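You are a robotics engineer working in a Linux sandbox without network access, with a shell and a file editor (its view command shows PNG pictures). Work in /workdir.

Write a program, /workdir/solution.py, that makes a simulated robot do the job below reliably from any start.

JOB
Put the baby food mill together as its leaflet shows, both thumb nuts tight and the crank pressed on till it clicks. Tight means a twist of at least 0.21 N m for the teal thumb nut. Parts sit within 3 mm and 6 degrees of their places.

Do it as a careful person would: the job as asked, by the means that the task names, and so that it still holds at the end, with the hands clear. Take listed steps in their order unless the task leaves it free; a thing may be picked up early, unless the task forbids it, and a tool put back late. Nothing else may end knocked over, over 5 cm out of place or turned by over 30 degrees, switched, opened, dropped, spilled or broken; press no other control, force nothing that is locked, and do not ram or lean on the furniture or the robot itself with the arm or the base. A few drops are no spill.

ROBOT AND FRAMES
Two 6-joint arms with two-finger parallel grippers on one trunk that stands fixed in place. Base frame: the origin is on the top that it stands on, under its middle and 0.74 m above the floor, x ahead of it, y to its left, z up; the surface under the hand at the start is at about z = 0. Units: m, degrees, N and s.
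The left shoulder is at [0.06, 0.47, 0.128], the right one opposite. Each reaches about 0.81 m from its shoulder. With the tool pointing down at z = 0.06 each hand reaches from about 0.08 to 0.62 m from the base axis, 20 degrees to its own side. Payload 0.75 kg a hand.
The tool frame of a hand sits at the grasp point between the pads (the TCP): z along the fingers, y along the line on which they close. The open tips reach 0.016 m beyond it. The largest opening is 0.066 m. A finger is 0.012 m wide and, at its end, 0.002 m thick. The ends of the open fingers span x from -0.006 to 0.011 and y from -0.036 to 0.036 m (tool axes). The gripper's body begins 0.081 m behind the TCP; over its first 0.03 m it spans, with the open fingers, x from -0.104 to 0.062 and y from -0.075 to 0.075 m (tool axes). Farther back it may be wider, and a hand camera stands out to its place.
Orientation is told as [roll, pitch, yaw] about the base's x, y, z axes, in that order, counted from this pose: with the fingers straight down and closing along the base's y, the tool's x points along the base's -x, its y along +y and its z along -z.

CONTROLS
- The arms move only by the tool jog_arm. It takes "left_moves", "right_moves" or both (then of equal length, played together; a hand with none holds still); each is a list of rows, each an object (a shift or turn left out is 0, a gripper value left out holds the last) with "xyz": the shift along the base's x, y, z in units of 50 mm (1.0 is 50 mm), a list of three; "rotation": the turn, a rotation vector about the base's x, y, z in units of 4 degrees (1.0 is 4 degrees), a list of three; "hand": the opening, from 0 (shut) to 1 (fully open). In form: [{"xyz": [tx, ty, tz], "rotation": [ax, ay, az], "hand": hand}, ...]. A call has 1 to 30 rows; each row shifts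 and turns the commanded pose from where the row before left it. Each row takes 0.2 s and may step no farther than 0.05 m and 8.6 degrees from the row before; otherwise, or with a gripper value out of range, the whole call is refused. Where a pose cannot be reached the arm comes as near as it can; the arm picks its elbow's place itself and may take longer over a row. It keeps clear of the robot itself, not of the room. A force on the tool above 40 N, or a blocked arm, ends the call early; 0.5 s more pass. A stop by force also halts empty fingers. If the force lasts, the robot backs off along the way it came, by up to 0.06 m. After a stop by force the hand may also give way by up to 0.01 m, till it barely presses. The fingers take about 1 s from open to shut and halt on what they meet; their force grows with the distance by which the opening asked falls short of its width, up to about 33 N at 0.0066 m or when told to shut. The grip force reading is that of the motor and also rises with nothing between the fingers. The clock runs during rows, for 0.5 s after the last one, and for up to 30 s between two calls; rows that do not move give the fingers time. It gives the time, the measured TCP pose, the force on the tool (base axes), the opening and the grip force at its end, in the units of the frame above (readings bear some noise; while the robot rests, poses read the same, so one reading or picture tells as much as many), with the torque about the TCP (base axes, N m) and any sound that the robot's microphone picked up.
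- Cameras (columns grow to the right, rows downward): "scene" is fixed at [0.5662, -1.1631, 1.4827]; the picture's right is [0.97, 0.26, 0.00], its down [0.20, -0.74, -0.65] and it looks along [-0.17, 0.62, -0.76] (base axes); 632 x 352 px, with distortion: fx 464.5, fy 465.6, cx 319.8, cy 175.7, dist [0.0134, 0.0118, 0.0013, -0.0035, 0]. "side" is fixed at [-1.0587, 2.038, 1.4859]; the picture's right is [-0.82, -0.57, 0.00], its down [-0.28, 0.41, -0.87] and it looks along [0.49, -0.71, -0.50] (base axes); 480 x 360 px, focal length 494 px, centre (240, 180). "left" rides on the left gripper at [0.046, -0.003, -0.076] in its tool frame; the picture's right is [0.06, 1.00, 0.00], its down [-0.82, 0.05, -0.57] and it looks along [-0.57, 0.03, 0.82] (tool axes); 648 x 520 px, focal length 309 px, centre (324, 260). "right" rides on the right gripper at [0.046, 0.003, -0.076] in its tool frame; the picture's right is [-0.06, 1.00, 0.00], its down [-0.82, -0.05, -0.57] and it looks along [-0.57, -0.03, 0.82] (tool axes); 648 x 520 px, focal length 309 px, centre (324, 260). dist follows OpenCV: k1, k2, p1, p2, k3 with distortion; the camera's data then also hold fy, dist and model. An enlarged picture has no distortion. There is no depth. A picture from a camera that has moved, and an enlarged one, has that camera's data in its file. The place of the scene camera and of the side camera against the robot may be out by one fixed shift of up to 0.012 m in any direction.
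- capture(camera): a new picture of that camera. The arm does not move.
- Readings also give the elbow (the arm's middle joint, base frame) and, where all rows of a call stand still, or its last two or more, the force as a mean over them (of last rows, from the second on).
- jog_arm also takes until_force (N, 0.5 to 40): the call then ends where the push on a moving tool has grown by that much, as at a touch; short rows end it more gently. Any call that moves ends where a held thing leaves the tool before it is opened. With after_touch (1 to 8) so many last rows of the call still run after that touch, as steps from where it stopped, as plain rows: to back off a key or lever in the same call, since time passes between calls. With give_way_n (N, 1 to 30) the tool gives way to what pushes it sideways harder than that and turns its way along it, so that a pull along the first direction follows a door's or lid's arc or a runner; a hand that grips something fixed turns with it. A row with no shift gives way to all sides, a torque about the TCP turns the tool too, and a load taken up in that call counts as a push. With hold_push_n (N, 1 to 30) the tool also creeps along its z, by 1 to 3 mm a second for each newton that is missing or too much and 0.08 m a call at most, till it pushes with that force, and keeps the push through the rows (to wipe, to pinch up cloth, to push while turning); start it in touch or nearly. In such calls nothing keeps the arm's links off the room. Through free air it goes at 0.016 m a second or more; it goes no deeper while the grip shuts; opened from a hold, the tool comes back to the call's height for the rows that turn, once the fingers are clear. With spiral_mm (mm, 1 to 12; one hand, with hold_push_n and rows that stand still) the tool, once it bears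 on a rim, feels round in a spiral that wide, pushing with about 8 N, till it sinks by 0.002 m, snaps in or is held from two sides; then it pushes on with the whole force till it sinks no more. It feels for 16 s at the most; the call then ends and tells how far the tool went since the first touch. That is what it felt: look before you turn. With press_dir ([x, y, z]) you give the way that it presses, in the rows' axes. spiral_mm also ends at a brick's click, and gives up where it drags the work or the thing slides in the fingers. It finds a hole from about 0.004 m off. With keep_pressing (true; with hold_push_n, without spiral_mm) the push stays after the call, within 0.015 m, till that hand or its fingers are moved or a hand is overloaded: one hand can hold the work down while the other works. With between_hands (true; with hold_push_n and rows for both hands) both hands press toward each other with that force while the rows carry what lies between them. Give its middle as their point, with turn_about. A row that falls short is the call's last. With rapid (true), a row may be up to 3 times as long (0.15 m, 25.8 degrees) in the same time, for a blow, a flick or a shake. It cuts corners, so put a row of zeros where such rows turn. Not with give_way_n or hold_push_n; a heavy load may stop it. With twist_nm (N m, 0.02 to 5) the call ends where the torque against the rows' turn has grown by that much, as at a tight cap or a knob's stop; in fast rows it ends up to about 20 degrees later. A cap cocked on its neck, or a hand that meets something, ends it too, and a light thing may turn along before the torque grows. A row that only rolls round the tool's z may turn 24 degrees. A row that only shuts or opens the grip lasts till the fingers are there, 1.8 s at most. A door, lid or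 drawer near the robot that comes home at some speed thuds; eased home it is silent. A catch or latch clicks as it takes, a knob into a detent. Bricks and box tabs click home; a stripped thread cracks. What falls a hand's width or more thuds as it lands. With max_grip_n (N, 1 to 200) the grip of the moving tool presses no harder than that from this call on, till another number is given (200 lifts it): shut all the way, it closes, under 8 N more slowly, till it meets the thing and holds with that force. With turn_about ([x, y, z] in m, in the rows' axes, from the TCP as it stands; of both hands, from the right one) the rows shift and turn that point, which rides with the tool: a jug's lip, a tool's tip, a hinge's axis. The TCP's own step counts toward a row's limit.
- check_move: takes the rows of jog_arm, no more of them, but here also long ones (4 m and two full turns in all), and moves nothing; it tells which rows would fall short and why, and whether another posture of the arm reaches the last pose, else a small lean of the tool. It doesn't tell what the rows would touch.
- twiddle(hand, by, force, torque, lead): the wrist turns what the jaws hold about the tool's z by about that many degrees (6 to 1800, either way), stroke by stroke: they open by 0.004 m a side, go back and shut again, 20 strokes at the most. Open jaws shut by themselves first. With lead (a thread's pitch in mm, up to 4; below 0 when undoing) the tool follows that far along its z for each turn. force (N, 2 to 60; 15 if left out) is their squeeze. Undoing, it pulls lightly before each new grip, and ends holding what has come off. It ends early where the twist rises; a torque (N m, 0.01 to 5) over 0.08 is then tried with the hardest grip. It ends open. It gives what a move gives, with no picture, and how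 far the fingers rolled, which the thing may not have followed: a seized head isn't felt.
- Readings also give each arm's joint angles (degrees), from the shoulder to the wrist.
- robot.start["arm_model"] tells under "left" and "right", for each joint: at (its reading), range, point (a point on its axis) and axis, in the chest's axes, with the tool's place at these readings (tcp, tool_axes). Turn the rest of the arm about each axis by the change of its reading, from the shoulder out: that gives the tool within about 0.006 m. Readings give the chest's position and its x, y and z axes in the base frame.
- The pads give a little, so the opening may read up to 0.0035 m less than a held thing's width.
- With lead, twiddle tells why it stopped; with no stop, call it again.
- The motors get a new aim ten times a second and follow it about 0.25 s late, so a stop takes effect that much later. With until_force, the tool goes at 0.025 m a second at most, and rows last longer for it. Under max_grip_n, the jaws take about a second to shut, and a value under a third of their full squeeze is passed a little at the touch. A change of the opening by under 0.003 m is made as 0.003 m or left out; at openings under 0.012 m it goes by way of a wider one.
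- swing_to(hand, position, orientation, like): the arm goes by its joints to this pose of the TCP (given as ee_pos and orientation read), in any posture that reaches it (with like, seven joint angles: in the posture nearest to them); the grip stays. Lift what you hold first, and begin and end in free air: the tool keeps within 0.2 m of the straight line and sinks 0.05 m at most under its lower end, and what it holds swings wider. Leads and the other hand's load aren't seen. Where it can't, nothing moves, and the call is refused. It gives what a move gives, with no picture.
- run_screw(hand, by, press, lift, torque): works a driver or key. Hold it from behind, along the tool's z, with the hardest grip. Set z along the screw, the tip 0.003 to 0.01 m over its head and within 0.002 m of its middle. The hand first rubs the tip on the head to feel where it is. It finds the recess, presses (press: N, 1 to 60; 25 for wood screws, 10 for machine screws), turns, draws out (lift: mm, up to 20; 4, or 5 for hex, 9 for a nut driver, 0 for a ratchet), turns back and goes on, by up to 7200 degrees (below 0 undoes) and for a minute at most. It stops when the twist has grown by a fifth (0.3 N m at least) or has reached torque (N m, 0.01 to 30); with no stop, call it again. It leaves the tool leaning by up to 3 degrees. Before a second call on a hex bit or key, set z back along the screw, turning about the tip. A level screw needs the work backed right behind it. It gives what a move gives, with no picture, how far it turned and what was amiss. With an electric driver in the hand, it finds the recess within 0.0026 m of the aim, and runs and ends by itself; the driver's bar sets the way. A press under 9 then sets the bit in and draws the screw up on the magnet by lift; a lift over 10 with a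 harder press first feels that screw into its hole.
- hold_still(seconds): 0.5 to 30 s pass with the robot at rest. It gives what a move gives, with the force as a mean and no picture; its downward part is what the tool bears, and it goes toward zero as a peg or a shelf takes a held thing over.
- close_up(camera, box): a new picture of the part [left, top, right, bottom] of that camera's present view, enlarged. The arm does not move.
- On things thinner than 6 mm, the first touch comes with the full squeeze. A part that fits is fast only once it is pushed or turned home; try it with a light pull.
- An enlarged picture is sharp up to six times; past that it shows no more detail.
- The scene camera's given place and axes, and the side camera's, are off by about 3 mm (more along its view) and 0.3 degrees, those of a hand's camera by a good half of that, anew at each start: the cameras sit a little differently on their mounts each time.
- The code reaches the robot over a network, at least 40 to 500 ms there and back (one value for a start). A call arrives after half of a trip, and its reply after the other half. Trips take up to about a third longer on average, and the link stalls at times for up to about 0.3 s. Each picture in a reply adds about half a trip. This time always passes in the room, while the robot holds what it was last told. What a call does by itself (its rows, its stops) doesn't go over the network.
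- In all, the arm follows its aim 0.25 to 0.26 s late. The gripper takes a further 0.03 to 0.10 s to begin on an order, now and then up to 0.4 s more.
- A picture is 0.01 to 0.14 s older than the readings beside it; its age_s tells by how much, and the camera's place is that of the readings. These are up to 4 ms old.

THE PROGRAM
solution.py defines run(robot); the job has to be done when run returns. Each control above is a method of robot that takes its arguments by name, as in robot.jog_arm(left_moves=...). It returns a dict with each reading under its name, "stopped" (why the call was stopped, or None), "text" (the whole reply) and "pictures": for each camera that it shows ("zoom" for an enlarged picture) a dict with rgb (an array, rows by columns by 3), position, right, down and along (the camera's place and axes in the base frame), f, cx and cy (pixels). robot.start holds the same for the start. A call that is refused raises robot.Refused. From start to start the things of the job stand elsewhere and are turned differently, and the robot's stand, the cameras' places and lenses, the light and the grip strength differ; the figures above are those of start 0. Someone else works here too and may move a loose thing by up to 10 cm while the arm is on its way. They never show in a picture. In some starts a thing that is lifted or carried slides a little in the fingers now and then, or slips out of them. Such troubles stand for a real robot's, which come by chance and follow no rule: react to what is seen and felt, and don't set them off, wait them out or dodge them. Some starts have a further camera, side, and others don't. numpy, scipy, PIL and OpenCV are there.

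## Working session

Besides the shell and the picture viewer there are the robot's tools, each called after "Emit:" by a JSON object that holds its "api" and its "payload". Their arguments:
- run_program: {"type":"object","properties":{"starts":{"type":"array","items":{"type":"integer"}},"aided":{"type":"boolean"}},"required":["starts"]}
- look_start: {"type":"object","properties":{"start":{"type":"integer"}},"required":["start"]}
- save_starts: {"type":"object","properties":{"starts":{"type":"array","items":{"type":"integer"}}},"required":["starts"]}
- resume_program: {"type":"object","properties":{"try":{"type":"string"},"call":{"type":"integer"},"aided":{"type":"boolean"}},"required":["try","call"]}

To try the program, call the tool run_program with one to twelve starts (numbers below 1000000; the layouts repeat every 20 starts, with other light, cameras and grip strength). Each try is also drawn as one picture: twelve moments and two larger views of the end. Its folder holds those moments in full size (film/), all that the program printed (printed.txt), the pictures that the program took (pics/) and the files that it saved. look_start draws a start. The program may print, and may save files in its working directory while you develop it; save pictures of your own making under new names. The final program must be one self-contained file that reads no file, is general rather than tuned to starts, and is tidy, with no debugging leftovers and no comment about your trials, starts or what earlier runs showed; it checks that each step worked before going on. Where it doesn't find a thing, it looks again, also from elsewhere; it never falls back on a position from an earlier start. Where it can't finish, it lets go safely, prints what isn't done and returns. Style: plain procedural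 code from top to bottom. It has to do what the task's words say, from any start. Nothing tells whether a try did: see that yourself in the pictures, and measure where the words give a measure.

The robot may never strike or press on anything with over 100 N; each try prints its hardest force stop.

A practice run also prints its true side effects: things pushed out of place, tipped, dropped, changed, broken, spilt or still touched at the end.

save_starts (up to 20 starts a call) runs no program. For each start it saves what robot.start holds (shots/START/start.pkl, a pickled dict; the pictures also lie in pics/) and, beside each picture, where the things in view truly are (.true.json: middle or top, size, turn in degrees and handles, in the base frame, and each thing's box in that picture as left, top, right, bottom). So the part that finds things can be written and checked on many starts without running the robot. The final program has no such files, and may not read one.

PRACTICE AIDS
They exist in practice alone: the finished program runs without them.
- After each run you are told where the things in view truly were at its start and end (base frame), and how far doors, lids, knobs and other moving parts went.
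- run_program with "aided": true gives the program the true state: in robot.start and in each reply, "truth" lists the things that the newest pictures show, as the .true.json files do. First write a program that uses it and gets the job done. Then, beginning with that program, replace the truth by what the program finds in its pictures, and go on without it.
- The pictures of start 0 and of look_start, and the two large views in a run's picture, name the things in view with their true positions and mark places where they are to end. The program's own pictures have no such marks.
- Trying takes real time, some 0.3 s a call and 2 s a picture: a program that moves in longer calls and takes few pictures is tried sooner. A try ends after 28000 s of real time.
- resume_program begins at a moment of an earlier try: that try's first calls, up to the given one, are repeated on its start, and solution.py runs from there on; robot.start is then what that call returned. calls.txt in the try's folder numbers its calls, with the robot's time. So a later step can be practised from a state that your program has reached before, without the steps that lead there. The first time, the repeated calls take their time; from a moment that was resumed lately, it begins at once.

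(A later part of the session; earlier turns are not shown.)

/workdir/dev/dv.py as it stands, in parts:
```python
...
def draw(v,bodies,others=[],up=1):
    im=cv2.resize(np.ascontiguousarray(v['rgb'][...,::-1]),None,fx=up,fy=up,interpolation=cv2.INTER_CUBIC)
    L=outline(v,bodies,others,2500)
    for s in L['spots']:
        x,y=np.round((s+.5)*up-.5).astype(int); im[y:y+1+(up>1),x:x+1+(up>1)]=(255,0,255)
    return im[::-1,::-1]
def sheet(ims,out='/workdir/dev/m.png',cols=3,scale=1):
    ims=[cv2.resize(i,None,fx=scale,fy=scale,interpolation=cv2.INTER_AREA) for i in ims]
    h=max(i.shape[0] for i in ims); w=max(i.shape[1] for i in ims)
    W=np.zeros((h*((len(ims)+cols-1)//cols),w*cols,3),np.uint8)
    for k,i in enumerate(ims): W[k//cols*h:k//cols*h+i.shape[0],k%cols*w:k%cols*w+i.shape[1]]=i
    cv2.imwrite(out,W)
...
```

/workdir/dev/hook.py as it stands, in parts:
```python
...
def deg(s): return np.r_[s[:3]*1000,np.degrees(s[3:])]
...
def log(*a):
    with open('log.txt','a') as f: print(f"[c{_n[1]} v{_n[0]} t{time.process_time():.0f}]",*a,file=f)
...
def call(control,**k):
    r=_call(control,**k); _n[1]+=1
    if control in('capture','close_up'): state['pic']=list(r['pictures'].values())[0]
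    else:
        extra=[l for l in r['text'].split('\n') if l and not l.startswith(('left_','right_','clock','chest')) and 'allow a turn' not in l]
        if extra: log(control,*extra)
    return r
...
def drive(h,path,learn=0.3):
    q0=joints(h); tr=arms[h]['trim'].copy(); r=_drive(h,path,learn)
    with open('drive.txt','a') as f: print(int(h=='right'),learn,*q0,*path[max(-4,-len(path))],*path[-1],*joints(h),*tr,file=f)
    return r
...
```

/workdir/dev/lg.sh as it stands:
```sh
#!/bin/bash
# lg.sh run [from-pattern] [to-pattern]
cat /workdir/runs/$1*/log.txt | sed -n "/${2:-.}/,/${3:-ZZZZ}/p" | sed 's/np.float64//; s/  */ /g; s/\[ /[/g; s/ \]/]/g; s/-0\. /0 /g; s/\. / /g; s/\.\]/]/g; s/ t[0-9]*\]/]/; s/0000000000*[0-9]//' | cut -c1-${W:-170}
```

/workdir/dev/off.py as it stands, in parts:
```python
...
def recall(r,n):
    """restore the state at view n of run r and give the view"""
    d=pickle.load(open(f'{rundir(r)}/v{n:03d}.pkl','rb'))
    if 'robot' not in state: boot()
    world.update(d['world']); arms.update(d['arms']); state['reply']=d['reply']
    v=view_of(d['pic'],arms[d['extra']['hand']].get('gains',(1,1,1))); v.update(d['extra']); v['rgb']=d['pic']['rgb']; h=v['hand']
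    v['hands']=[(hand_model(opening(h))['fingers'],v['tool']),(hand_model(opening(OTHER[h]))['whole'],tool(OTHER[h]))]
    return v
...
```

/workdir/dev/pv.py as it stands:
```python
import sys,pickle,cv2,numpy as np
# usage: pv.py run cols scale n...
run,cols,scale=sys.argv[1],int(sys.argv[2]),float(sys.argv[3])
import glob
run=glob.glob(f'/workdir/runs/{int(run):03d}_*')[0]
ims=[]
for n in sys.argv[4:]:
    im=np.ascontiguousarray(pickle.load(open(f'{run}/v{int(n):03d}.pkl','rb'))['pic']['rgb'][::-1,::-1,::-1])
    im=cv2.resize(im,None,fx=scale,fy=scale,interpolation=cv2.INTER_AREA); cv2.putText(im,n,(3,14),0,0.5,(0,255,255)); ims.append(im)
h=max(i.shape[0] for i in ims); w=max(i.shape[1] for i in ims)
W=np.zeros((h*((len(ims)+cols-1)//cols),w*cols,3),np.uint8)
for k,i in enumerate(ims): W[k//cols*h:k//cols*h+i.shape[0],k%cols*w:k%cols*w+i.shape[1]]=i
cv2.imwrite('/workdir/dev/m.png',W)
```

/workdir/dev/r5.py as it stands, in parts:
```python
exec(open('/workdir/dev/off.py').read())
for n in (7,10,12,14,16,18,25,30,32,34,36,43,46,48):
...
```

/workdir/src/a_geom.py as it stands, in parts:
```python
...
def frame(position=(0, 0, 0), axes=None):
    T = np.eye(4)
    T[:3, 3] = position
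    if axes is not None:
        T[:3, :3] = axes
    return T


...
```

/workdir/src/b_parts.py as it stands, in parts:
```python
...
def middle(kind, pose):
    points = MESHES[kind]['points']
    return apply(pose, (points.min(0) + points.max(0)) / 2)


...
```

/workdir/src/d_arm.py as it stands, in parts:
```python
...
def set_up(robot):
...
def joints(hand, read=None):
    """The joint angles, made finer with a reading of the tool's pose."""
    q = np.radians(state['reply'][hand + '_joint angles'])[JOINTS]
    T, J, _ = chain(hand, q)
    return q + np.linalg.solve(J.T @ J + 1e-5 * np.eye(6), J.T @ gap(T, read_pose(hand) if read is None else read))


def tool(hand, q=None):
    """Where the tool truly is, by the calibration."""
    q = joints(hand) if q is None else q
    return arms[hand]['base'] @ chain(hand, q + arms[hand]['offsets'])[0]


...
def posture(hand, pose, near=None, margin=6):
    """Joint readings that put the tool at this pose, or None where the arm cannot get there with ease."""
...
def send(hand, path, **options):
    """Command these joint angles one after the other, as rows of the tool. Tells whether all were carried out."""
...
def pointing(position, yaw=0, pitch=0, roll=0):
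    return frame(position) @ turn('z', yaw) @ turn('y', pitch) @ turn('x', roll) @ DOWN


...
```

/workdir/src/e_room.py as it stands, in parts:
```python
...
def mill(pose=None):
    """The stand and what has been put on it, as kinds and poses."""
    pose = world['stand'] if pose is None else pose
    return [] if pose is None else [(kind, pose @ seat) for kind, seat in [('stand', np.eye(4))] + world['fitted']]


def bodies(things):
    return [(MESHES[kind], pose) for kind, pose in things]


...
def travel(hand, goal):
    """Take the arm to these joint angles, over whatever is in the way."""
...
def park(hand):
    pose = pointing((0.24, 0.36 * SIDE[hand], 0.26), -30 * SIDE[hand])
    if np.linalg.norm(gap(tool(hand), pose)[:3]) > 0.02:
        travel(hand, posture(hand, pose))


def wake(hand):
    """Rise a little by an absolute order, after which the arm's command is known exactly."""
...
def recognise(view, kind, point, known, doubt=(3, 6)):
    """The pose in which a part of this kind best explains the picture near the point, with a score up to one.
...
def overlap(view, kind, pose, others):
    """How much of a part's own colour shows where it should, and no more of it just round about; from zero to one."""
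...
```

```bash
cd /workdir; bash dev/lg.sh 021 | head -150
```

```text
[c219 v0] MARK sleeve
[c222 v1] inspect sleeve True 0.95 [347 -250 16] up [0.01 0.01 1]
[c222 v1] choose sleeve ('right', (2.5), 'w', 18, 38, 'tilt', 25, [2.2, 1.3, 9.6])
[c223 v1] grip r 38 -> 37.4 0.0
[c225 v2] sharpen 1.0 [347.9 -249.6 15.3] [0.01 0.01 1]
[c226 v2] glide r [-0.3 -2.6 -1.8 -0.1 0.1 -0.3] F [-1 0 0]
[c227 v3] sharpen 1.0 [347.8 -249.8 16.1] [0.02 0.01 1]
[c231 v3] glide r [-1.9 0.3 -0.1 -0.1 0.2 0.3] F [2 2 0]
[c232 v3] grip r 0 -> 15.8 33.1
[c233 v3] glide r [0.3 1 2.4 0.3 -0.3 0.2] F [0 1 -0]
[c234 v4] load 1.0 slid [-2 -1.4 1.6 0 2.4 -0.4] at [317.8 51.9 30.4 -2.2 0.2 96.7]
[c236 v5] load 1.0 slid [0 -0.3 -0.1 -0.6 0 -1.1] at [-1.4 -0.2 177.1 -0.1 0 121.1]
[c238 v6] register l 0.81 [-1.3 1 0.6 -0.3 -0.3 0.2]
[c239 v7] register r 0.84 [-1.5 0.1 -0.3 -0.4 0.3 0]
[c240 v8] load 0.75 slid [1.6 0.3 -2.8 0 -3.4 -1.1] at [1 -1.8 179.9 4 -1.2 122.1]
[c244 v8] glide r [-0.8 -0.4 0.4 0.1 0 0.1] F [0 -1 0]
[c246 v10] load 0.79 slid [0.2 -0.1 0 1.3 4.2 0.9] at [-0.2 -0.9 161.2 -5.3 -1.3 120.6]
[c250 v10] glide r [0 0.1 1.3 0.2 0 0] F [2 5 0]
[c252 v12] load 0.78 slid [0.1 -1 -0.9 0.1 0.2 -0.3] at [0.2 -0.7 161 -0.4 -0.6 120.8]
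[c253 v12] glide r [-1 -1.4 -3.8 -0.5 0.3 -0.2] F [2 2 0]
[c254 v12] glide r [-0.6 -0.6 -2 -0.2 0.2 -0] F [1 3 1]
[c256 v14] load 0.77 slid [0.3 0.4 1 0.5 4.3 0] at [-1.2 -0.6 164.2 -4.9 -0.6 120.6]
[c260 v14] glide r [0.2 -0.6 1.5 0.2 -0.1 -0] F [3 6 1]
[c262 v16] load 0.77 slid [0.3 0 -0.3 0 1.4 -0.1] at [-0.4 -1.6 160.1 -1.9 -0.1 120.9]
[c263 v16] glide r [-0.7 -1.2 0.8 0.2 0.2 -0.2] F [0 0 -1]
[c264 v16] glide r [-0.8 -0.9 -4.4 -0.2 0.2 -0.2] F [0 0 1]
[c265 v16] glide r [0.6 -0.3 0.6 0.2 -0.1 -0.1] F [1 1 0]
[c267 v18] load 0.75 slid [0.2 -0.2 -0.1 -0.1 -4.5 0.3] at [-1.7 -1.1 162 5.2 0.2 120.6]
[c271 v18] glide r [-0.5 0 -1.1 -0.1 0.1 0.4] F [-1 -4 -1]
[c273 v20] load 0.76 slid [-0.5 0.4 0.7 0.1 2.5 0.2] at [-1.2 -0.9 162.5 -2.7 -0.1 120]
[c274 v20] glide r [-1.4 -0.2 3.2 0.1 0 0.2] F [0 0 -1]
[c275 v20] glide r [-1.3 -1.2 -4.4 -0.3 0.2 0] F [0 -1 -0]
[c276 v20] glide r [-0.2 -0.1 0.4 0.1 -0.1 0.3] F [-1 -3 -2]
[c276 v20] !! insert the sleeve does not go into its place
[c277 v20] glide r [-0.9 -0.3 -2.3 -0.2 0 0.1] F [0 2 1]
[c279 v21] load 0.98 slid [-1.8 0.4 2.6 -1.4 -5 -0.1] at [78.4 -150.6 21.1 6.2 2.7 120.8]
[c280 v21] glide r [-0.6 -1 -0.5 0 -0.1 0.5] F [1 1 0]
[c281 v21] glide r [-0.2 -1.8 -1.8 -0.3 0.2 0.1] F [0 1 0]
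[c282 v21] grip r 27 -> 26.9 0.1
[c283 v21] glide r [-0.5 -3.6 1.7 -0.1 0 -0.2] F [0 2 -0]
[c286 v22] inspect sleeve True 0.96 [144 -19 10] up [0.01 0.01 1]
[c286 v22] choose sleeve ('left', (0.2), 'w', 18, 38, 'tilt', 8, [0.2, -0.8, 9.1])
[c288 v22] grip l 38 -> 38.199999999999996 0.1
[c290 v23] sharpen 1.0 [143.7 -19.6 11.3] [0 -0.01 1]
[c291 v23] glide l [0.2 -0.2 0 -0.1 0.1 -0.1] F [1 -1 -0]
[c292 v24] sharpen 1.0 [143.8 -20.1 10.9] [0 0.01 1]
[c296 v24] glide l [-0.7 0.6 -1.8 0.1 0.2 -0.2] F [0 2 -0]
[c297 v24] grip l 0 -> 15.8 33.4
[c298 v24] glide l [0.2 0.1 2.3 -0.1 -0.1 0.1] F [0 -2 0]
[c299 v25] load 1.0 slid [0 1.1 0.4 -0.1 0.7 0.1] at [88.6 -153.7 25.8 0.7 1.4 86.9]
[c301 v26] load 1.0 slid [-0.1 -0.1 0 -0.2 0.4 -0] at [-0.6 -1.1 176.7 0.3 0.5 104.9]
[c303 v27] register r 0.42 [1.1 0.7 -0.8 -0.3 0.4 0]
[c304 v28] register l 0.9 [-1.6 0.4 0.5 -0.3 0 0.3]
[c305 v29] load 0.53 slid [0.8 0.1 -0.9 -0.1 -0.5 -0.1] at [0.4 -2.3 177.6 0.4 -0.5 104.6]
[c309 v29] glide l [0.7 0.6 1.2 0 0 0.1] F [2 -4 2]
[c311 v31] load 0.51 slid [-0.7 0 1.1 -0.1 0 -0.1] at [0.5 -1.4 159.4 0.1 0 104.5]
[c312 v31] glide l [0 2 0 0.4 0.1 -0] F [1 0 0]
[c313 v31] glide l [-0.1 -0.2 0.1 0 0.2 -0.1] F [-2 2 -2]
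[c314 v31] glide l [0.1 0.5 0.1 0.1 0 0.2] F [1 -1 0]
[c315 v31] glide l [0 0.8 -1 0.2 0.1 0] F [1 -2 0]
[c316 v31] glide l [-0.5 0.5 -1.6 0.1 0.1 0] F [0 0 -0]
[c318 v33] register r 0.5 [-0.1 0.2 -0.2 -0.1 0 -0]
[c318 v33] load 0.46 slid [-2.7 0.9 2.2 1.5 16.2 -1.9] at [-1.4 -0.7 102.8 5.4 18.2 105.1]
[c319 v33] grip l 27 -> 26.9 0.1
[c320 v33] glide l [1.3 -0.2 -0.2 0.1 -0.1 0.2] F [0 -1 0]
[c322 v35] register r 0.48 [-0.1 -0.1 0.1 0 0 -0]
[c322 v35] seat sleeve 0.63 [-1.43 -1.44 104.74 -1.42 -2.26 106.48]
[c322 v35] MARK bridge
[c326 v37] inspect bridge False 0.86 [268 -188 10] up [0.01 -0.01 1]
[c329 v39] inspect bridge False 0.87 [264 -187 10] up [0.01 0.01 1]
[c332 v41] inspect bridge False 0.91 [264 -187 10] up [-0.01 0.01 1]
[c334 v42] inspect bridge True 0.82 [264 -187 10] up [0.01 -0.02 1]
[c334 v42] choose bridge ('right', (4.1), 'w', 16, 36, 'tilt', 25, [-22.5, 0.0, 4.8])
[c335 v42] grip r 36 -> 35.8 0.0
[c337 v43] sharpen 0.95 [263.6 -187 10.1] [0 -0.01 1]
[c338 v43] glide r [0.1 0.8 -1 0 0.1 -0] F [1 0 -0]
[c339 v44] sharpen 0.96 [263.7 -187 10] [0 -0.01 1]
[c343 v44] glide r [-2 -1.2 -1 -0.4 0.8 -0] F [1 1 1]
[c344 v44] grip r 0 -> 14.9 33.3
[c345 v44] glide r [1 1.1 1.9 0.4 -0.4 0] F [-1 -1 -3]
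[c346 v45] load 0.98 slid [-0.7 -1.5 -0.1 -0.8 -0.1 -0.6] at [255.9 -33.3 32 0.4 -0.6 -179.4]
[c348 v46] load 0.88 slid [0.2 -0.4 -0.2 0.1 0 0] at [-0.2 -1.4 181.1 0.5 -0.2 -180]
[c350 v47] register l 0.92 [-1.5 0.6 0.8 -0.3 -0.5 0.4]
[c351 v48] register r 0.92 [-1.1 -0.2 0.1 -0.4 0.3 0]
[c352 v49] load 0.79 slid [0.2 0 -0.8 0.5 -0.5 -0] at [0.6 -1.6 182.2 -0.2 -1.4 179.8]
[c354 v49] glide r [-0.3 -0.2 -0.3 0 0.1 0.2] F [2 4 1]
[c356 v51] load 0.85 slid [0.1 0 0.4 0.6 -0.8 -0.3] at [-0.6 0.2 162 1.1 -1.3 179.5]
[c357 v51] glide r [2.4 0.6 -1.2 0.1 -0.2 -0.3] F [-2 -4 -2]
[c358 v51] glide r [0.5 -1 -1.8 0 0 0] F [1 1 0]
[c359 v51] glide r [1 0.9 0.4 0.3 0 0] F [0 0 -1]
[c360 v51] glide r [1 1.2 -0.7 0.1 -0.3 -0.2] F [0 -1 -1]
[c361 v51] glide r [0.6 0.2 -1.8 -0.1 -0.1 -0.1] F [-2 -4 -2]
[c363 v53] load 0.85 slid [0.1 0.1 0.2 0.4 0 0.2] at [0.3 -0.8 129.8 0.1 -0.1 179.9]
[c364 v53] grip r 25 -> 24.7 0.0
[c365 v53] glide r [-0.3 -0.3 0 0.1 -0.1 -0.1] F [0 -2 -1]
[c366 v54] register r 0.47 [-0.1 -0.2 0.2 0 0.1 0]
[c367 v55] seat bridge 0.89 [0.16 -0.74 129.62 0.55 -1.19 179.97]
[c367 v55] MARK nut
```

```bash
cd /workdir; python dev/pv.py 21 4 0.55 7 8 9 10 30 31 32 33 36 38 54 55
```

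```text
(no output)
```

View /workdir/dev/m.png

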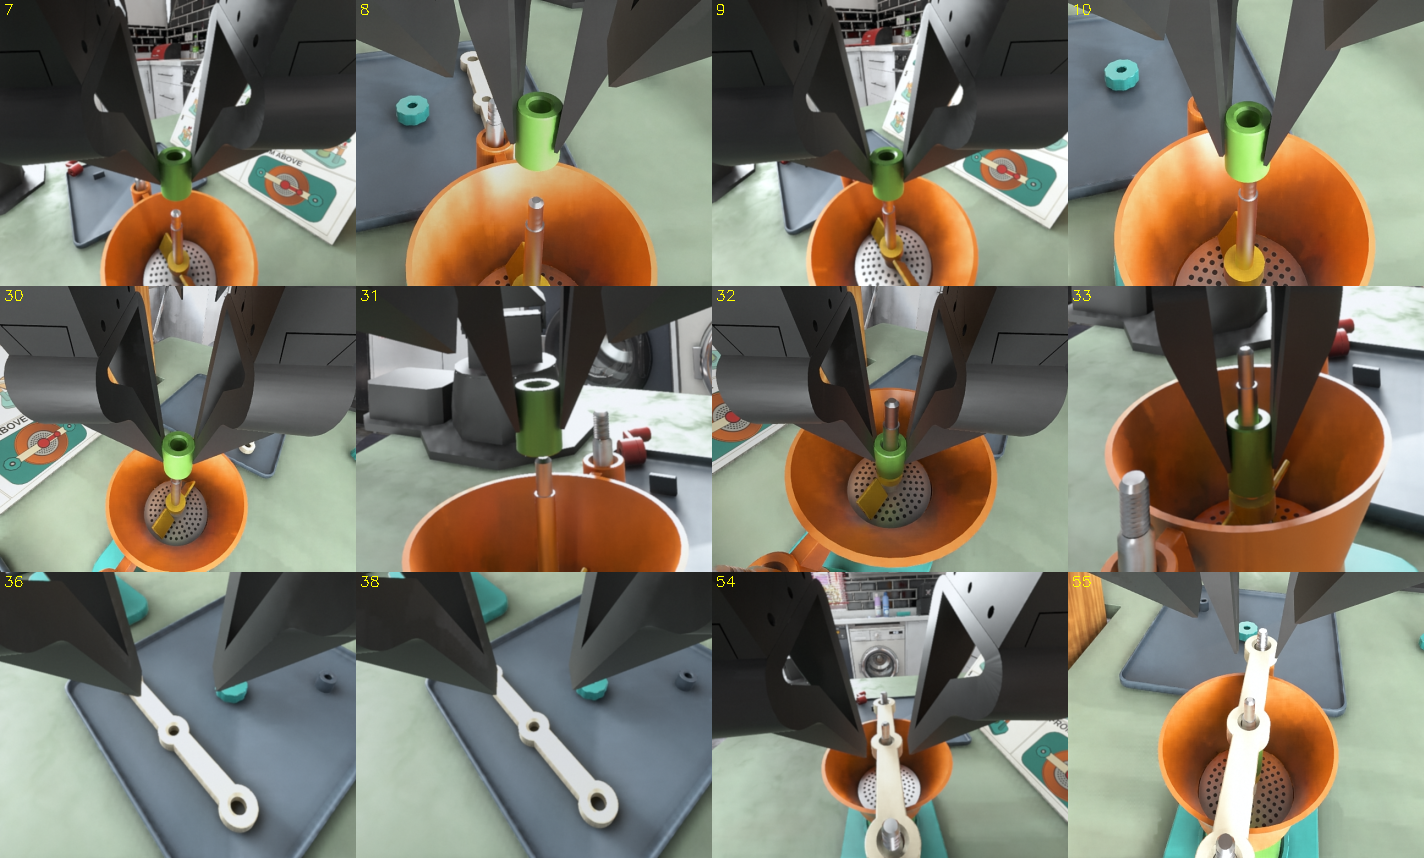

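```bash
cd /workdir; cat > dev/d1.py <<'E'
import numpy as np,sys,glob
np.set_printoptions(precision=2,suppress=True,linewidth=200)
D=np.loadtxt(glob.glob(f'/workdir/runs/{sys.argv[1]}*')[0]+'/drive.txt')
for r in D:
    q0,pb,pe,qe,tr=np.degrees(r[2:].reshape(5,6))
    if r[0]==1: print(int(r[0]),r[1],'q',pe[1:5].round(0),'mv',(pe-q0)[:5].round(1),'last',(pe-pb)[1:3],'err',(qe-pe)[:5],'tr',tr[1:3])
E
python dev/d1.py 021 | sed 's/  */ /g; s/\[ /[/g; s/ \]/]/g'
```

```text
1 0.0 q [-5. 123. 3. 49.] mv [-32.1 -43.4 77.2 7.4 -32.8] last [-6.83 13.32] err [-0.03 0.33 -0.82 0.16 0.56] tr [0.12 -0.55]
1 0.0 q [-11. 136. -6. 30.] mv [3.5 -6.5 14.5 -8.3 -19.7] last [-3.23 7.23] err [-0.05 0.17 -0.69 0.33 0.3] tr [0.12 -0.55]
1 0.3 q [-3. 136. -7. 22.] mv [-0.7 7.9 0.4 -1.5 -8.] last [5.97 0.21] err [0.26 -0.01 -0.39 0.25 0.23] tr [0.12 -0.55]
1 0.0 q [1. 136. -2. 17.] mv [-1.6 4.4 0.2 4.3 -5.] last [2.22 0.02] err [0.19 0.14 -0.19 0.31 0.23] tr [0.13 -0.43]
1 0.0 q [-3. 134. -1. 24.] mv [0. -4.6 -2.1 1.1 6.7] last [-2.98 -1.5] err [-0.04 0.33 0.05 -0.25 0.02] tr [0.13 -0.43]
1 0.0 q [28. 59. -3. 66.] mv [29.8 31.3 -74.7 -1.3 42.] last [-0.71 8.14] err [0.02 0.27 -0.09 -0.13 -0.13] tr [0.13 -0.43]
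1 0.3 q [32. 56. -1. 69.] mv [-0.6 3.3 -2.9 1.7 2.8] last [1.67 -1.53] err [0.05 -0.63 0.96 -0.14 -0.42] tr [0.13 -0.43]
1 0.3 q [28. 63. -1. 61.] mv [-0.2 -4. 7.9 0.4 -8.4] last [0. 0.] err [0. 0.55 -0.5 0.01 0.21] tr [0.32 -0.69]
1 0.0 q [28. 65. -0. 59.] mv [-0.1 -0. 1.7 0.5 -2.] last [-0.02 0.84] err [-0.05 -0.06 -0.43 0.03 -0.1] tr [0.15 -0.54]
1 0.0 q [28. 63. -0. 61.] mv [0. -0. -1.4 0. 2.] last [0. 0.] err [-0.01 -0.02 -0.25 -0.09 -0.01] tr [0.15 -0.54]
1 0.3 q [25. 70. -1. 53.] mv [0. -3.2 7.2 -0.3 -8.] last [0. 0.] err [-0.07 0.29 -0.29 -0.27 -0.03] tr [0.15 -0.54]
1 0.0 q [25. 73. -1. 49.] mv [0. -0.8 3.2 -0.3 -4.] last [-0.37 1.57] err [0.01 0.37 -0.46 -0.12 0.18] tr [0.06 -0.45]
1 0.0 q [25. 75. -1. 47.] mv [0. -0. 2.2 0. -2.3] last [0. 1.09] err [-0.08 -0.02 -0.72 0.15 0.49] tr [0.06 -0.45]
1 0.0 q [24. 71. -1. 51.] mv [0. -0.5 -2.6 0. 3.4] last [-0.34 -1.77] err [0.04 0.16 -0.23 0.1 0.31] tr [0.06 -0.45]
1 0.3 q [27. 65. -0. 58.] mv [-0.2 3. -6.3 0.7 7.6] last [0. 0.] err [0.03 -0.1 -0.13 0.28 0.35] tr [0.06 -0.45]
1 0.0 q [26. 70. -1. 53.] mv [0.1 -1.6 5.2 -0.5 -5.8] last [-0.77 2.55] err [-0.07 0.31 0.08 -0.19 -0.25] tr [0.09 -0.41]
1 0.0 q [26. 72. -1. 50.] mv [0.1 -0. 1.8 0.1 -1.9] last [-0. 0.87] err [-0.06 0.01 -0.71 -0.04 0.33] tr [0.09 -0.41]
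1 0.0 q [26. 69. -1. 54.] mv [0. -0.5 -2.8 0.2 3.6] last [-0.28 -1.9] err [0.03 0.13 -0.16 -0.17 0.16] tr [0.09 -0.41]
1 0.0 q [26. 63. -1. 60.] mv [-0. -0.1 -5.7 0.2 5.7] last [0.04 -3.89] err [-0.08 0.03 -0.41 0.01 0.18] tr [0.09 -0.41]
1 0.0 q [13. 117. -29. 23.] mv [17.5 -12.2 54.8 -27.9 -37.8] last [-0.72 11.38] err [-0.17 0.48 -0.76 0.04 0.05] tr [0.09 -0.41]
1 0.3 q [16. 114. -24. 27.] mv [0.3 2.4 -1.9 4.5 4.8] last [1.65 -1.3] err [-0.01 0.13 -0.36 0.06 0.34] tr [0.09 -0.41]
1 0.0 q [17. 115. -25. 27.] mv [0. 0.5 0.6 -0.8 -1.1] last [0. 0.] err [0.09 -0.03 -0.27 -0.42 0.1] tr [0.06 -0.3]
1 0.3 q [12. 116. -23. 30.] mv [1. -5.1 1.4 2.3 3.6] last [-3.36 0.88] err [-0.08 0.71 -0.65 0.11 -0.19] tr [0.06 -0.3]
1 0.0 q [11. 103. 1. 53.] mv [-6. -1.2 -12.6 24.2 22.8] last [-0.5 -5.06] err [0.17 0.13 -0.16 -0.16 0.19] tr [-0.16 -0.11]
1 0.0 q [-28. 111. 1. 98.] mv [-47.5 -39.2 8.4 0.5 44.3] last [-5.7 1.22] err [0.19 0.21 -0.3 -0.12 0.28] tr [-0.16 -0.11]
1 0.0 q [20. 76. 58. 77.] mv [4.7 48.1 -34. 56.6 -20.4] last [5.77 -4.08] err [-0.08 -0.18 -0.13 -0.33 0.48] tr [-0.16 -0.11]
1 0.0 q [-20. 124. 2. 62.] mv [16.1 -40.5 48.3 -55.6 -15.4] last [-6.34 7.55] err [0.14 0.23 -0.2 -0.25 0.01] tr [-0.16 -0.11]
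1 0.0 q [-20. 124. 1. 63.] mv [1.4 -0.4 -0.4 -0.7 1.] last [0. 0.] err [-0.05 -0.03 0.35 -0.02 -0.26] tr [-0.16 -0.11]
1 0.0 q [-20. 124. 1. 63.] mv [0.1 0.1 -0.4 0. 0.2] last [0. 0.] err [0.09 -0.07 0.1 -0.13 -0.16] tr [-0.16 -0.11]
1 0.0 q [-20. 124. 1. 63.] mv [-0.1 0. -0.1 0.1 0.2] last [0. 0.] err [0.12 -0.03 -0.03 -0.1 0.03] tr [-0.16 -0.11]
1 0.0 q [-11. 137. 31. 42.] mv [-18.5 9.5 13.2 30.1 -21.5] last [2.75 3.83] err [0.32 -0.03 -0.1 -0.31 0.08] tr [-0.16 -0.11]
1 0.3 q [-4. 138. 35. 34.] mv [2.7 6.9 1. 4.6 -7.9] last [5.29 0.66] err [-0.09 -0.3 0.09 -0.14 0.13] tr [-0.16 -0.11]
1 0.0 q [0. 138. 40. 30.] mv [1.4 4.7 -0.1 4.2 -4.1] last [2.4 -0.09] err [-0.04 -0.15 -0.07 -0.28 0.33] tr [-0.07 -0.14]
1 0.0 q [-4. 136. 33. 35.] mv [0. -4.8 -2.1 -6.2 5.7] last [-3.1 -1.5] err [-0.02 0.27 0.02 -0.27 0.27] tr [-0.07 -0.14]
1 0.0 q [27. 62. 12. 70.] mv [20.8 30.7 -74. -20.8 34.1] last [9.86 -12.41] err [0.17 0.25 -0.52 -0.01 0.61] tr [-0.07 -0.14]
1 0.3 q [27. 64. 13. 67.] mv [-0.5 0.5 3.2 1.4 -3.2] last [0.29 1.52] err [0.41 0.08 -0.09 -0.37 0.22] tr [-0.07 -0.14]
1 0.0 q [28. 65. 14. 67.] mv [-0.3 0.8 0.5 0.7 -0.1] last [0.43 0.22] err [0.13 -0.21 0.09 0.13 0.35] tr [-0.09 -0.11]
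1 0.0 q [28. 66. 14. 66.] mv [-0.1 0.3 1.3 0. -1.8] last [0.16 0.63] err [0.12 0.12 -0.54 -0.12 0.4] tr [-0.09 -0.11]
1 0.0 q [28. 67. 14. 64.] mv [-0.1 0. 1.7 0.2 -1.6] last [0.01 0.83] err [0.11 -0.08 0.12 -0.22 0.21] tr [-0.09 -0.11]
1 0.0 q [29. 68. 14. 63.] mv [-0.1 0.2 0.8 0.3 -1.3] last [0. 0.] err [-0.06 -0.17 0.11 0.24 0.35] tr [-0.09 -0.11]
1 0.0 q [29. 68. 14. 63.] mv [0.1 0.2 0.2 -0.2 -0.7] last [0. 0.] err [-0.01 -0.15 -0.07 0.14 0.22] tr [-0.09 -0.11]
1 0.3 q [26. 67. 14. 67.] mv [-0.7 -2.9 -0.6 -0.1 3.5] last [-1.86 -0.47] err [-0.04 0.23 -0.39 0.04 0.36] tr [-0.09 -0.11]
```

```bash
cd /workdir; cat > solution.py <<'E'
exec(open('/workdir/dev/hook.py').read())
def run(robot):
    set_up(robot)
    for h in HANDS: wake(h)
    for h in HANDS[::-1]: park(h)
    rng=np.random.default_rng(1)
    h='right'; P=pointing((0.2,0.03,0.25),75,-25)
    travel(h,posture(h,P)); log(np.degrees(joints(h)))
    for hold,rel in((1,1),(3,1),(1,0)):
      log('mode',hold,rel)
      for k in range(7):
        G=frame(rng.uniform(-1,1,3)*(0.003,0.003,0.012))@P
        q0=joints(h); q=posture(h,G,q0,0); path=[q0+(q-q0)*s for s in (1/3,2/3,1)]
        d=np.clip((q-q0)/np.radians(0.06),-1,1)
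        aims=[p+lag(h,p,d) for p in path]
        send(h,aims+[aims[-1]]*hold+[q+lag(h,q,0)]*rel)
        out=[np.degrees(q-q0)[1:3],np.degrees(q-joints(h))[:5]]
        call('hold_still',seconds=1); out.append(np.degrees(q-joints(h))[1:3])
        for i in range(2):
            send(h,[arms[h]['command']+q-joints(h)]*2); out.append(np.degrees(q-joints(h))[:5])
        log(*out,deg(gap(tool(h),G))[:3].round(1))
E
```

```text
(no output)
```

Emit:
{"api": "run_program", "payload": {"starts": [0]}}

```text
start 0: the program ran to its end; ended at 154 s after 89 calls; force stops 0; side effects: none; picture: runs/022_start0/film.png
truly, at the start (base frame, m): food mill stand middle [0.295, 0.07, 0.077], turned -90.0 degrees; green catch cup middle [0.27, 0.27, 0.028], turned -90.0 degrees; orange mill hopper middle [0.385, 0.325, 0.033], turned -90.0 degrees; sieve disc middle [0.342, -0.337, 0.009], turned 27.0 degrees; yellow mill paddle middle [0.407, -0.293, 0.042], turned -91.0 degrees; green spacer sleeve middle [0.343, -0.248, 0.016], turned 99.0 degrees; cream mill bridge middle [0.26, -0.185, 0.01], turned -90.0 degrees; teal thumb nut middle [0.33, -0.185, 0.012], turned -90.0 degrees; teal thumb nut middle [0.08, -0.212, 0.008], turned -130.0 degrees; red mill crank middle [0.228, 0.437, 0.017], turned 125.0 degrees; paddle tray middle [0.335, -0.185, 0.01], turned -90.0 degrees; hopper tray middle [0.335, 0.325, 0.01], turned -90.0 degrees; food mill leaflet middle [0.599, 0.223, 0.133], turned -88.0 degrees
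truly, at the end (base frame, m): food mill stand middle [0.295, 0.07, 0.077], turned -90.0 degrees; green catch cup middle [0.27, 0.27, 0.028], turned -90.0 degrees; orange mill hopper middle [0.385, 0.325, 0.033], turned -90.0 degrees; sieve disc middle [0.342, -0.337, 0.009], turned 27.0 degrees; yellow mill paddle middle [0.407, -0.293, 0.042], turned -91.0 degrees; green spacer sleeve middle [0.343, -0.248, 0.016], turned 99.0 degrees; cream mill bridge middle [0.26, -0.185, 0.01], turned -90.0 degrees; teal thumb nut middle [0.33, -0.185, 0.012], turned -90.0 degrees; teal thumb nut middle [0.08, -0.212, 0.008], turned -130.0 degrees; red mill crank middle [0.228, 0.437, 0.017], turned 125.0 degrees; hopper tray middle [0.335, 0.325, 0.01], turned -90.0 degrees; paddle tray middle [0.335, -0.185, 0.01], turned -90.0 degrees; food mill leaflet middle [0.599, 0.223, 0.133], turned -88.0 degrees
```

```bash
cd /workdir; W=220 bash dev/lg.sh 022
```

```text
[c5 v0] [74.01 14.86 70.03 0.55 70.36 -1.12]
[c5 v0] mode 1 1
[c9 v0] [0.79 0.2] [0.19 0.06 -0.3 -0.09 0.23] [0.05 -0.25] [-0.03 0.08 -0.28 0.12 0.2] [-0.02 0.09 0 -0.1 -0.08] [0.6 0.3 -0.6]
[c13 v0] [-0.44 -0.52] [0.06 -0.33 0.3 -0.19 -0.17] [-0.33 0.32] [0.07 -0.25 0.07 0.13 0.28] [0 -0.18 -0.33 0.11 0.31] [-0.5 -0.3 3.4]
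[c17 v0] [-0.04 -1.12] [0.12 0 0.12 -0.01 -0.12] [-0.03 0.19] [0.16 0 0.14 -0.03 0.15] [0.12 -0.11 -0.07 -0.05 0.18] [-1 -0.3 1.2]
[c21 v0] [0.04 -0.23] [0.16 0.04 0.19 -0.18 -0.23] [0.04 0.18] [0.19 0.08 0.05 -0.19 0.27] [-0.04 0.06 0.06 0.08 -0.12] [0.2 0.3 -0.8]
[c25 v0] [0.1 1.09] [0.06 -0.39 0.17 -0.13 0.12] [-0.37 0.14] [0.06 -0.35 0.11 -0.13 0.14] [0.04 -0.35 0.18 -0.12 -0.33] [0 -0.2 2.5]
[c29 v0] [-1.09 0.79] [0.03 -0.45 0.35 -0.05 -0.1] [-0.41 0.29] [0.02 -0.38 0.25 -0.05 -0.07] [0.01 -0.35 0.18 -0.05 -0.13] [-0.2 -0.8 2.2]
[c33 v0] [-0.1 -1.79] [0.08 -0.08 0.52 -0.09 0.07] [-0.08 0.5] [0.07 -0.09 0.23 0.03 -0.04] [-0.09 -0.08 -0.14 0.1 0.02] [0.5 0 1.6]
[c33 v0] mode 3 1
[c37 v0] [0.39 -1.89] [-0.02 -0.08 0.07 -0.2 -0.19] [-0.11 0.12] [0.01 -0.11 0.14 -0.15 -0.13] [0.03 -0.1 0.15 -0.16 -0.15] [0.2 -0.2 0.1]
[c41 v0] [0.17 1.78] [-0.07 0.09 -0.41 0.05 0.02] [0.09 -0.4] [-0.07 0.09 -0.36 0.05 0.07] [-0.08 0.03 0.21 0.23 -0.04] [-0.1 -0.4 -1.6]
[c45 v0] [-0.67 -0.74] [0.05 -0.17 -0.03 0.07 -0.1] [-0.12 -0.09] [0.01 -0.12 -0.08 0.1 -0] [0.01 -0.13 0.01 0.11 -0.28] [-0.2 0.7 1.5]
[c49 v0] [-0.32 1.89] [-0.1 -0.17 -0.26 0.05 0.24] [-0.19 -0.17] [-0.08 -0.16 -0.07 0.04 -0.17] [0.09 -0.15 0.08 -0.14 -0.23] [-0.3 0.3 1.2]
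[c53 v0] [0.77 -2.62] [0.03 -0.2 -0.05 -0.12 0.05] [-0.2 -0.01] [0.02 -0.21 0.01 -0.11 -0.01] [-0.01 -0.14 0.01 -0.09 -0.27] [0.6 0.4 1.6]
[c57 v0] [-0.79 3.07] [0.03 -0.46 0.04 -0.12 0.12] [-0.42 0.03] [0.02 -0.48 0.23 -0.11 -0.35] [-0.03 -0.17 0.08 0.12 0.39] [-0.6 -1.7 0.4]
[c61 v0] [0.21 -2.29] [-0.01 -0.04 -0.15 0.07 -0.01] [-0.03 -0.09] [-0.02 -0.03 0.05 -0.03 -0.33] [-0.01 -0.02 0.05 -0.05 0.47] [-0.2 -1.7 -0.8]
[c61 v0] mode 1 0
[c65 v0] [-0.33 0.56] [-0.1 0.01 -0.43 0 0.22] [0.07 -0.5] [-0.01 0.08 -0.39 0.01 -0.19] [0.05 0.15 -0.1 -0.07 0.25] [-0.2 -0.1 -1]
[c69 v0] [0.38 -0.04] [0.05 0.02 0.08 0.03 0.31] [0.01 0.06] [-0.01 -0.04 0.14 0 0.1] [-0.02 -0.02 0.06 0.01 0.16] [0 -0.7 -0.4]
[c73 v0] [0.2 0.05] [0.34 0.11 -0.22 -0.15 0.31] [0.1 -0.3] [0.06 0.02 -0.26 -0.24 0.24] [-0.09 -0.23 -0.21 0.15 -0.06] [0.4 0.1 3.6]
[c77 v0] [-0.73 -0.03] [0.13 -0.25 0.67 -0.21 -0.13] [-0.2 0.67] [0.14 -0.11 0.17 -0.17 0.03] [0.14 -0.05 -0.03 -0.17 -0.03] [-0.7 0.2 0.7]
[c81 v0] [-0.37 0.2] [0.22 -0.15 -0.38 -0.2 0.02] [-0.11 -0.36] [0 -0.04 -0.43 0.17 -0.13] [-0.05 -0.02 0.11 0.08 -0.08] [0.1 -0.1 -0.4]
[c85 v0] [1.01 0.37] [0.03 -0.18 0.16 -0.11 -0.18] [-0.2 0.11] [0.08 -0.18 -0.23 -0.14 0.31] [0.11 -0.17 -0.26 -0.14 -0.07] [-0.3 0.7 3.4]
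[c89 v0] [-1.4 0.72] [0.2 -0.51 0.44 -0.18 -0.43] [-0.45 0.36] [-0.12 0.1 -0.18 0.22 -0.02] [-0.13 0.13 -0.18 0.22 0.06] [0.5 0.4 -0]
```

```bash
cd /workdir/dev; cat dv.py; cat > q1.py <<'E'
exec(open('/workdir/dev/off.py').read())
ims=[]
for n in (36,42):
    v=recall(21,n); th=[t for t in world['loose'] if t['kind']=='bridge'][0]; p=th['pose']
    m,s,_=fit([v],bodies([('bridge',p)]),v['hands'],frame(middle('bridge',p)),(8,8,3,6,6,15),8,400)
    print(s,overlap(v,'bridge',m@p,v['hands']), recognise(v,'bridge',middle('bridge',p),mill())[0], arms['right']['gains'])
    ims+= [cv2.resize(draw(v,bodies([('bridge',m@p)]),v['hands'],1),None,fx=.7,fy=.7), cv2.resize(cv2.cvtColor((v['maps'][COLOURS.index('cream')][::-1,::-1]*255).astype(np.uint8),cv2.COLOR_GRAY2BGR),None,fx=.7,fy=.7)]
    print(v['rgb'][520-330,648-360],v['rgb'][520-345,648-370])
sheet(ims,4)
E
python q1.py
```

```text
import sys,pickle,glob,os
for _f in sorted(glob.glob('/workdir/src/[a-c]*.py')): exec(compile(open(_f).read(),_f,'exec'))
np.set_printoptions(precision=2,suppress=True,linewidth=170)
def load(f):
    p=pickle.load(open(f,'rb')); v=view_of(p); v['pic']=p; v['rgb']=p['rgb']; v['name']=f; return v
def draw(v,bodies,others=[],up=1):
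    im=cv2.resize(np.ascontiguousarray(v['rgb'][...,::-1]),None,fx=up,fy=up,interpolation=cv2.INTER_CUBIC)
    L=outline(v,bodies,others,2500)
    for s in L['spots']:
        x,y=np.round((s+.5)*up-.5).astype(int); im[y:y+1+(up>1),x:x+1+(up>1)]=(255,0,255)
    return im[::-1,::-1]
def sheet(ims,out='/workdir/dev/m.png',cols=3,scale=1):
    ims=[cv2.resize(i,None,fx=scale,fy=scale,interpolation=cv2.INTER_AREA) for i in ims]
    h=max(i.shape[0] for i in ims); w=max(i.shape[1] for i in ims)
    W=np.zeros((h*((len(ims)+cols-1)//cols),w*cols,3),np.uint8)
    for k,i in enumerate(ims): W[k//cols*h:k//cols*h+i.shape[0],k%cols*w:k%cols*w+i.shape[1]]=i
    cv2.imwrite(out,W)
def coarse(v,bodies,colour):
    m=silhouette(v,bodies,colour,4).astype(np.float32); o=cv2.resize(v['maps'][COLOURS.index(colour)],m.shape[::-1],interpolation=cv2.INTER_AREA)
    P=45; o=cv2.copyMakeBorder(2*o-1,P,P,P,P,cv2.BORDER_CONSTANT,value=0)
    r=cv2.matchTemplate(o,m,cv2.TM_CCORR); y,x=np.unravel_index(r.argmax(),r.shape)
    ys,xs=np.nonzero(m); c=np.array([xs.mean(),ys.mean()])*4
    a,b=unit(rays(v,c)[0]),unit(rays(v,c+4*np.array([x-P,y-P]))[0])
    v['camera']=v['camera']@motion(np.r_[0,0,0,np.cross(b,a)])
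def deg(s): return np.r_[s[:3]*1000,np.degrees(s[3:])]
def shape_fit(make,par,free,views,poses,others=lambda v:[],spread=(20,20,20,5,5,5),iters=3,search=2):
    """joint refinement of shape parameters with a free pose per view"""
    par=dict(par)
    for it in range(iters):
        mesh=make(par); H=np.zeros((len(free),)*2); g=np.zeros(len(free)); sh=[]
        D=[(make({**par,k:par[k]+0.02})['points']-mesh['points'])/0.02 for k in free]
        for i,v in enumerate(views):
            M,s,_=fit([v],[(mesh,poses[i])],others(v),poses[i],spread,search); poses[i]=T=M@poses[i]; sh.append(s)
            L=outline(v,[(mesh,T)],others(v),1500); loc=apply(inv(v['camera']),L['points']); sc=loc[:,2]/v['f']
            off,w=edge_candidates(v,L,int(np.clip(search*MM/np.median(sc),3,40))); off=off*sc[:,None]
            sg=np.maximum(search*MM*0.5*0.7**it,sc)[:,None]; like=w*np.exp(-.5*(off/sg)**2); b=like/(like.sum(1,keepdims=True)+.04)*w/(sc[:,None]+1e-4)**2
            pull=np.c_[L['across'],-np.sum(L['across']*loc[:,:2],1)/loc[:,2]]@v['camera'][:3,:3].T@T[:3,:3]
            P=apply(inv(T),L['points']); A,B=mesh['points'][mesh['edges'].T]
            t=np.clip(np.einsum('ijk,jk->ij',P[:,None]-A,B-A)/np.sum((B-A)**2,1),0,1)
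            e=np.linalg.norm(A+t[...,None]*(B-A)-P[:,None],axis=2).argmin(1); t=t[np.arange(len(P)),e][:,None]
            Js=np.array([np.sum(pull*(d[mesh['edges'][e,0]]*(1-t)+d[mesh['edges'][e,1]]*t),1) for d in D]).T
            J=np.c_[pull,np.cross(P,pull),Js]; Hh=J.T@(J*b.sum(1)[:,None]); gg=J.T@np.sum(b*off,1)
            Hh[:6,:6]+=np.diag(1/np.r_[np.array(spread[:3])*MM,np.radians(spread[3:])]**2)
            K=np.linalg.solve(Hh[:6,:6],Hh[:6,6:]); H+=Hh[6:,6:]-Hh[6:,:6]@K; g+=gg[6:]-K.T@gg[:6]
        d=np.linalg.solve(H+np.eye(len(free))*4,g)
        for k,x in zip(free,d): par[k]=round(float(par[k]+x),2)
    print(par,'\n shares',np.array(sh),'\n sd',dict(zip(free,np.round(np.sqrt(np.diag(np.linalg.inv(H+np.eye(len(free))*1e-3))),2).tolist())))
    return par
0.943502824858757 0.4442398974085239 0.0 [0.99 1.   0.97]
[230 234 237] [230 235 238]
0.9786476868327402 0.825826656147998 0.8198811798618355 [0.99 1.   0.97]
[251 254 255] [251 255 254]Traceback (most recent call last):
  File "/workdir/dev/q1.py", line 9, in <module>
    sheet(ims,4)
    ~~~~~^^^^^^^
  File "<string>", line 15, in sheet
cv2.error: OpenCV(4.12.0) :-1: error: (-5:Bad argument) in function 'imwrite'
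> Overload resolution failed:
>  - Expected 'filename' to be a str or path-like object
>  - Expected 'filename' to be a str or path-like object
```

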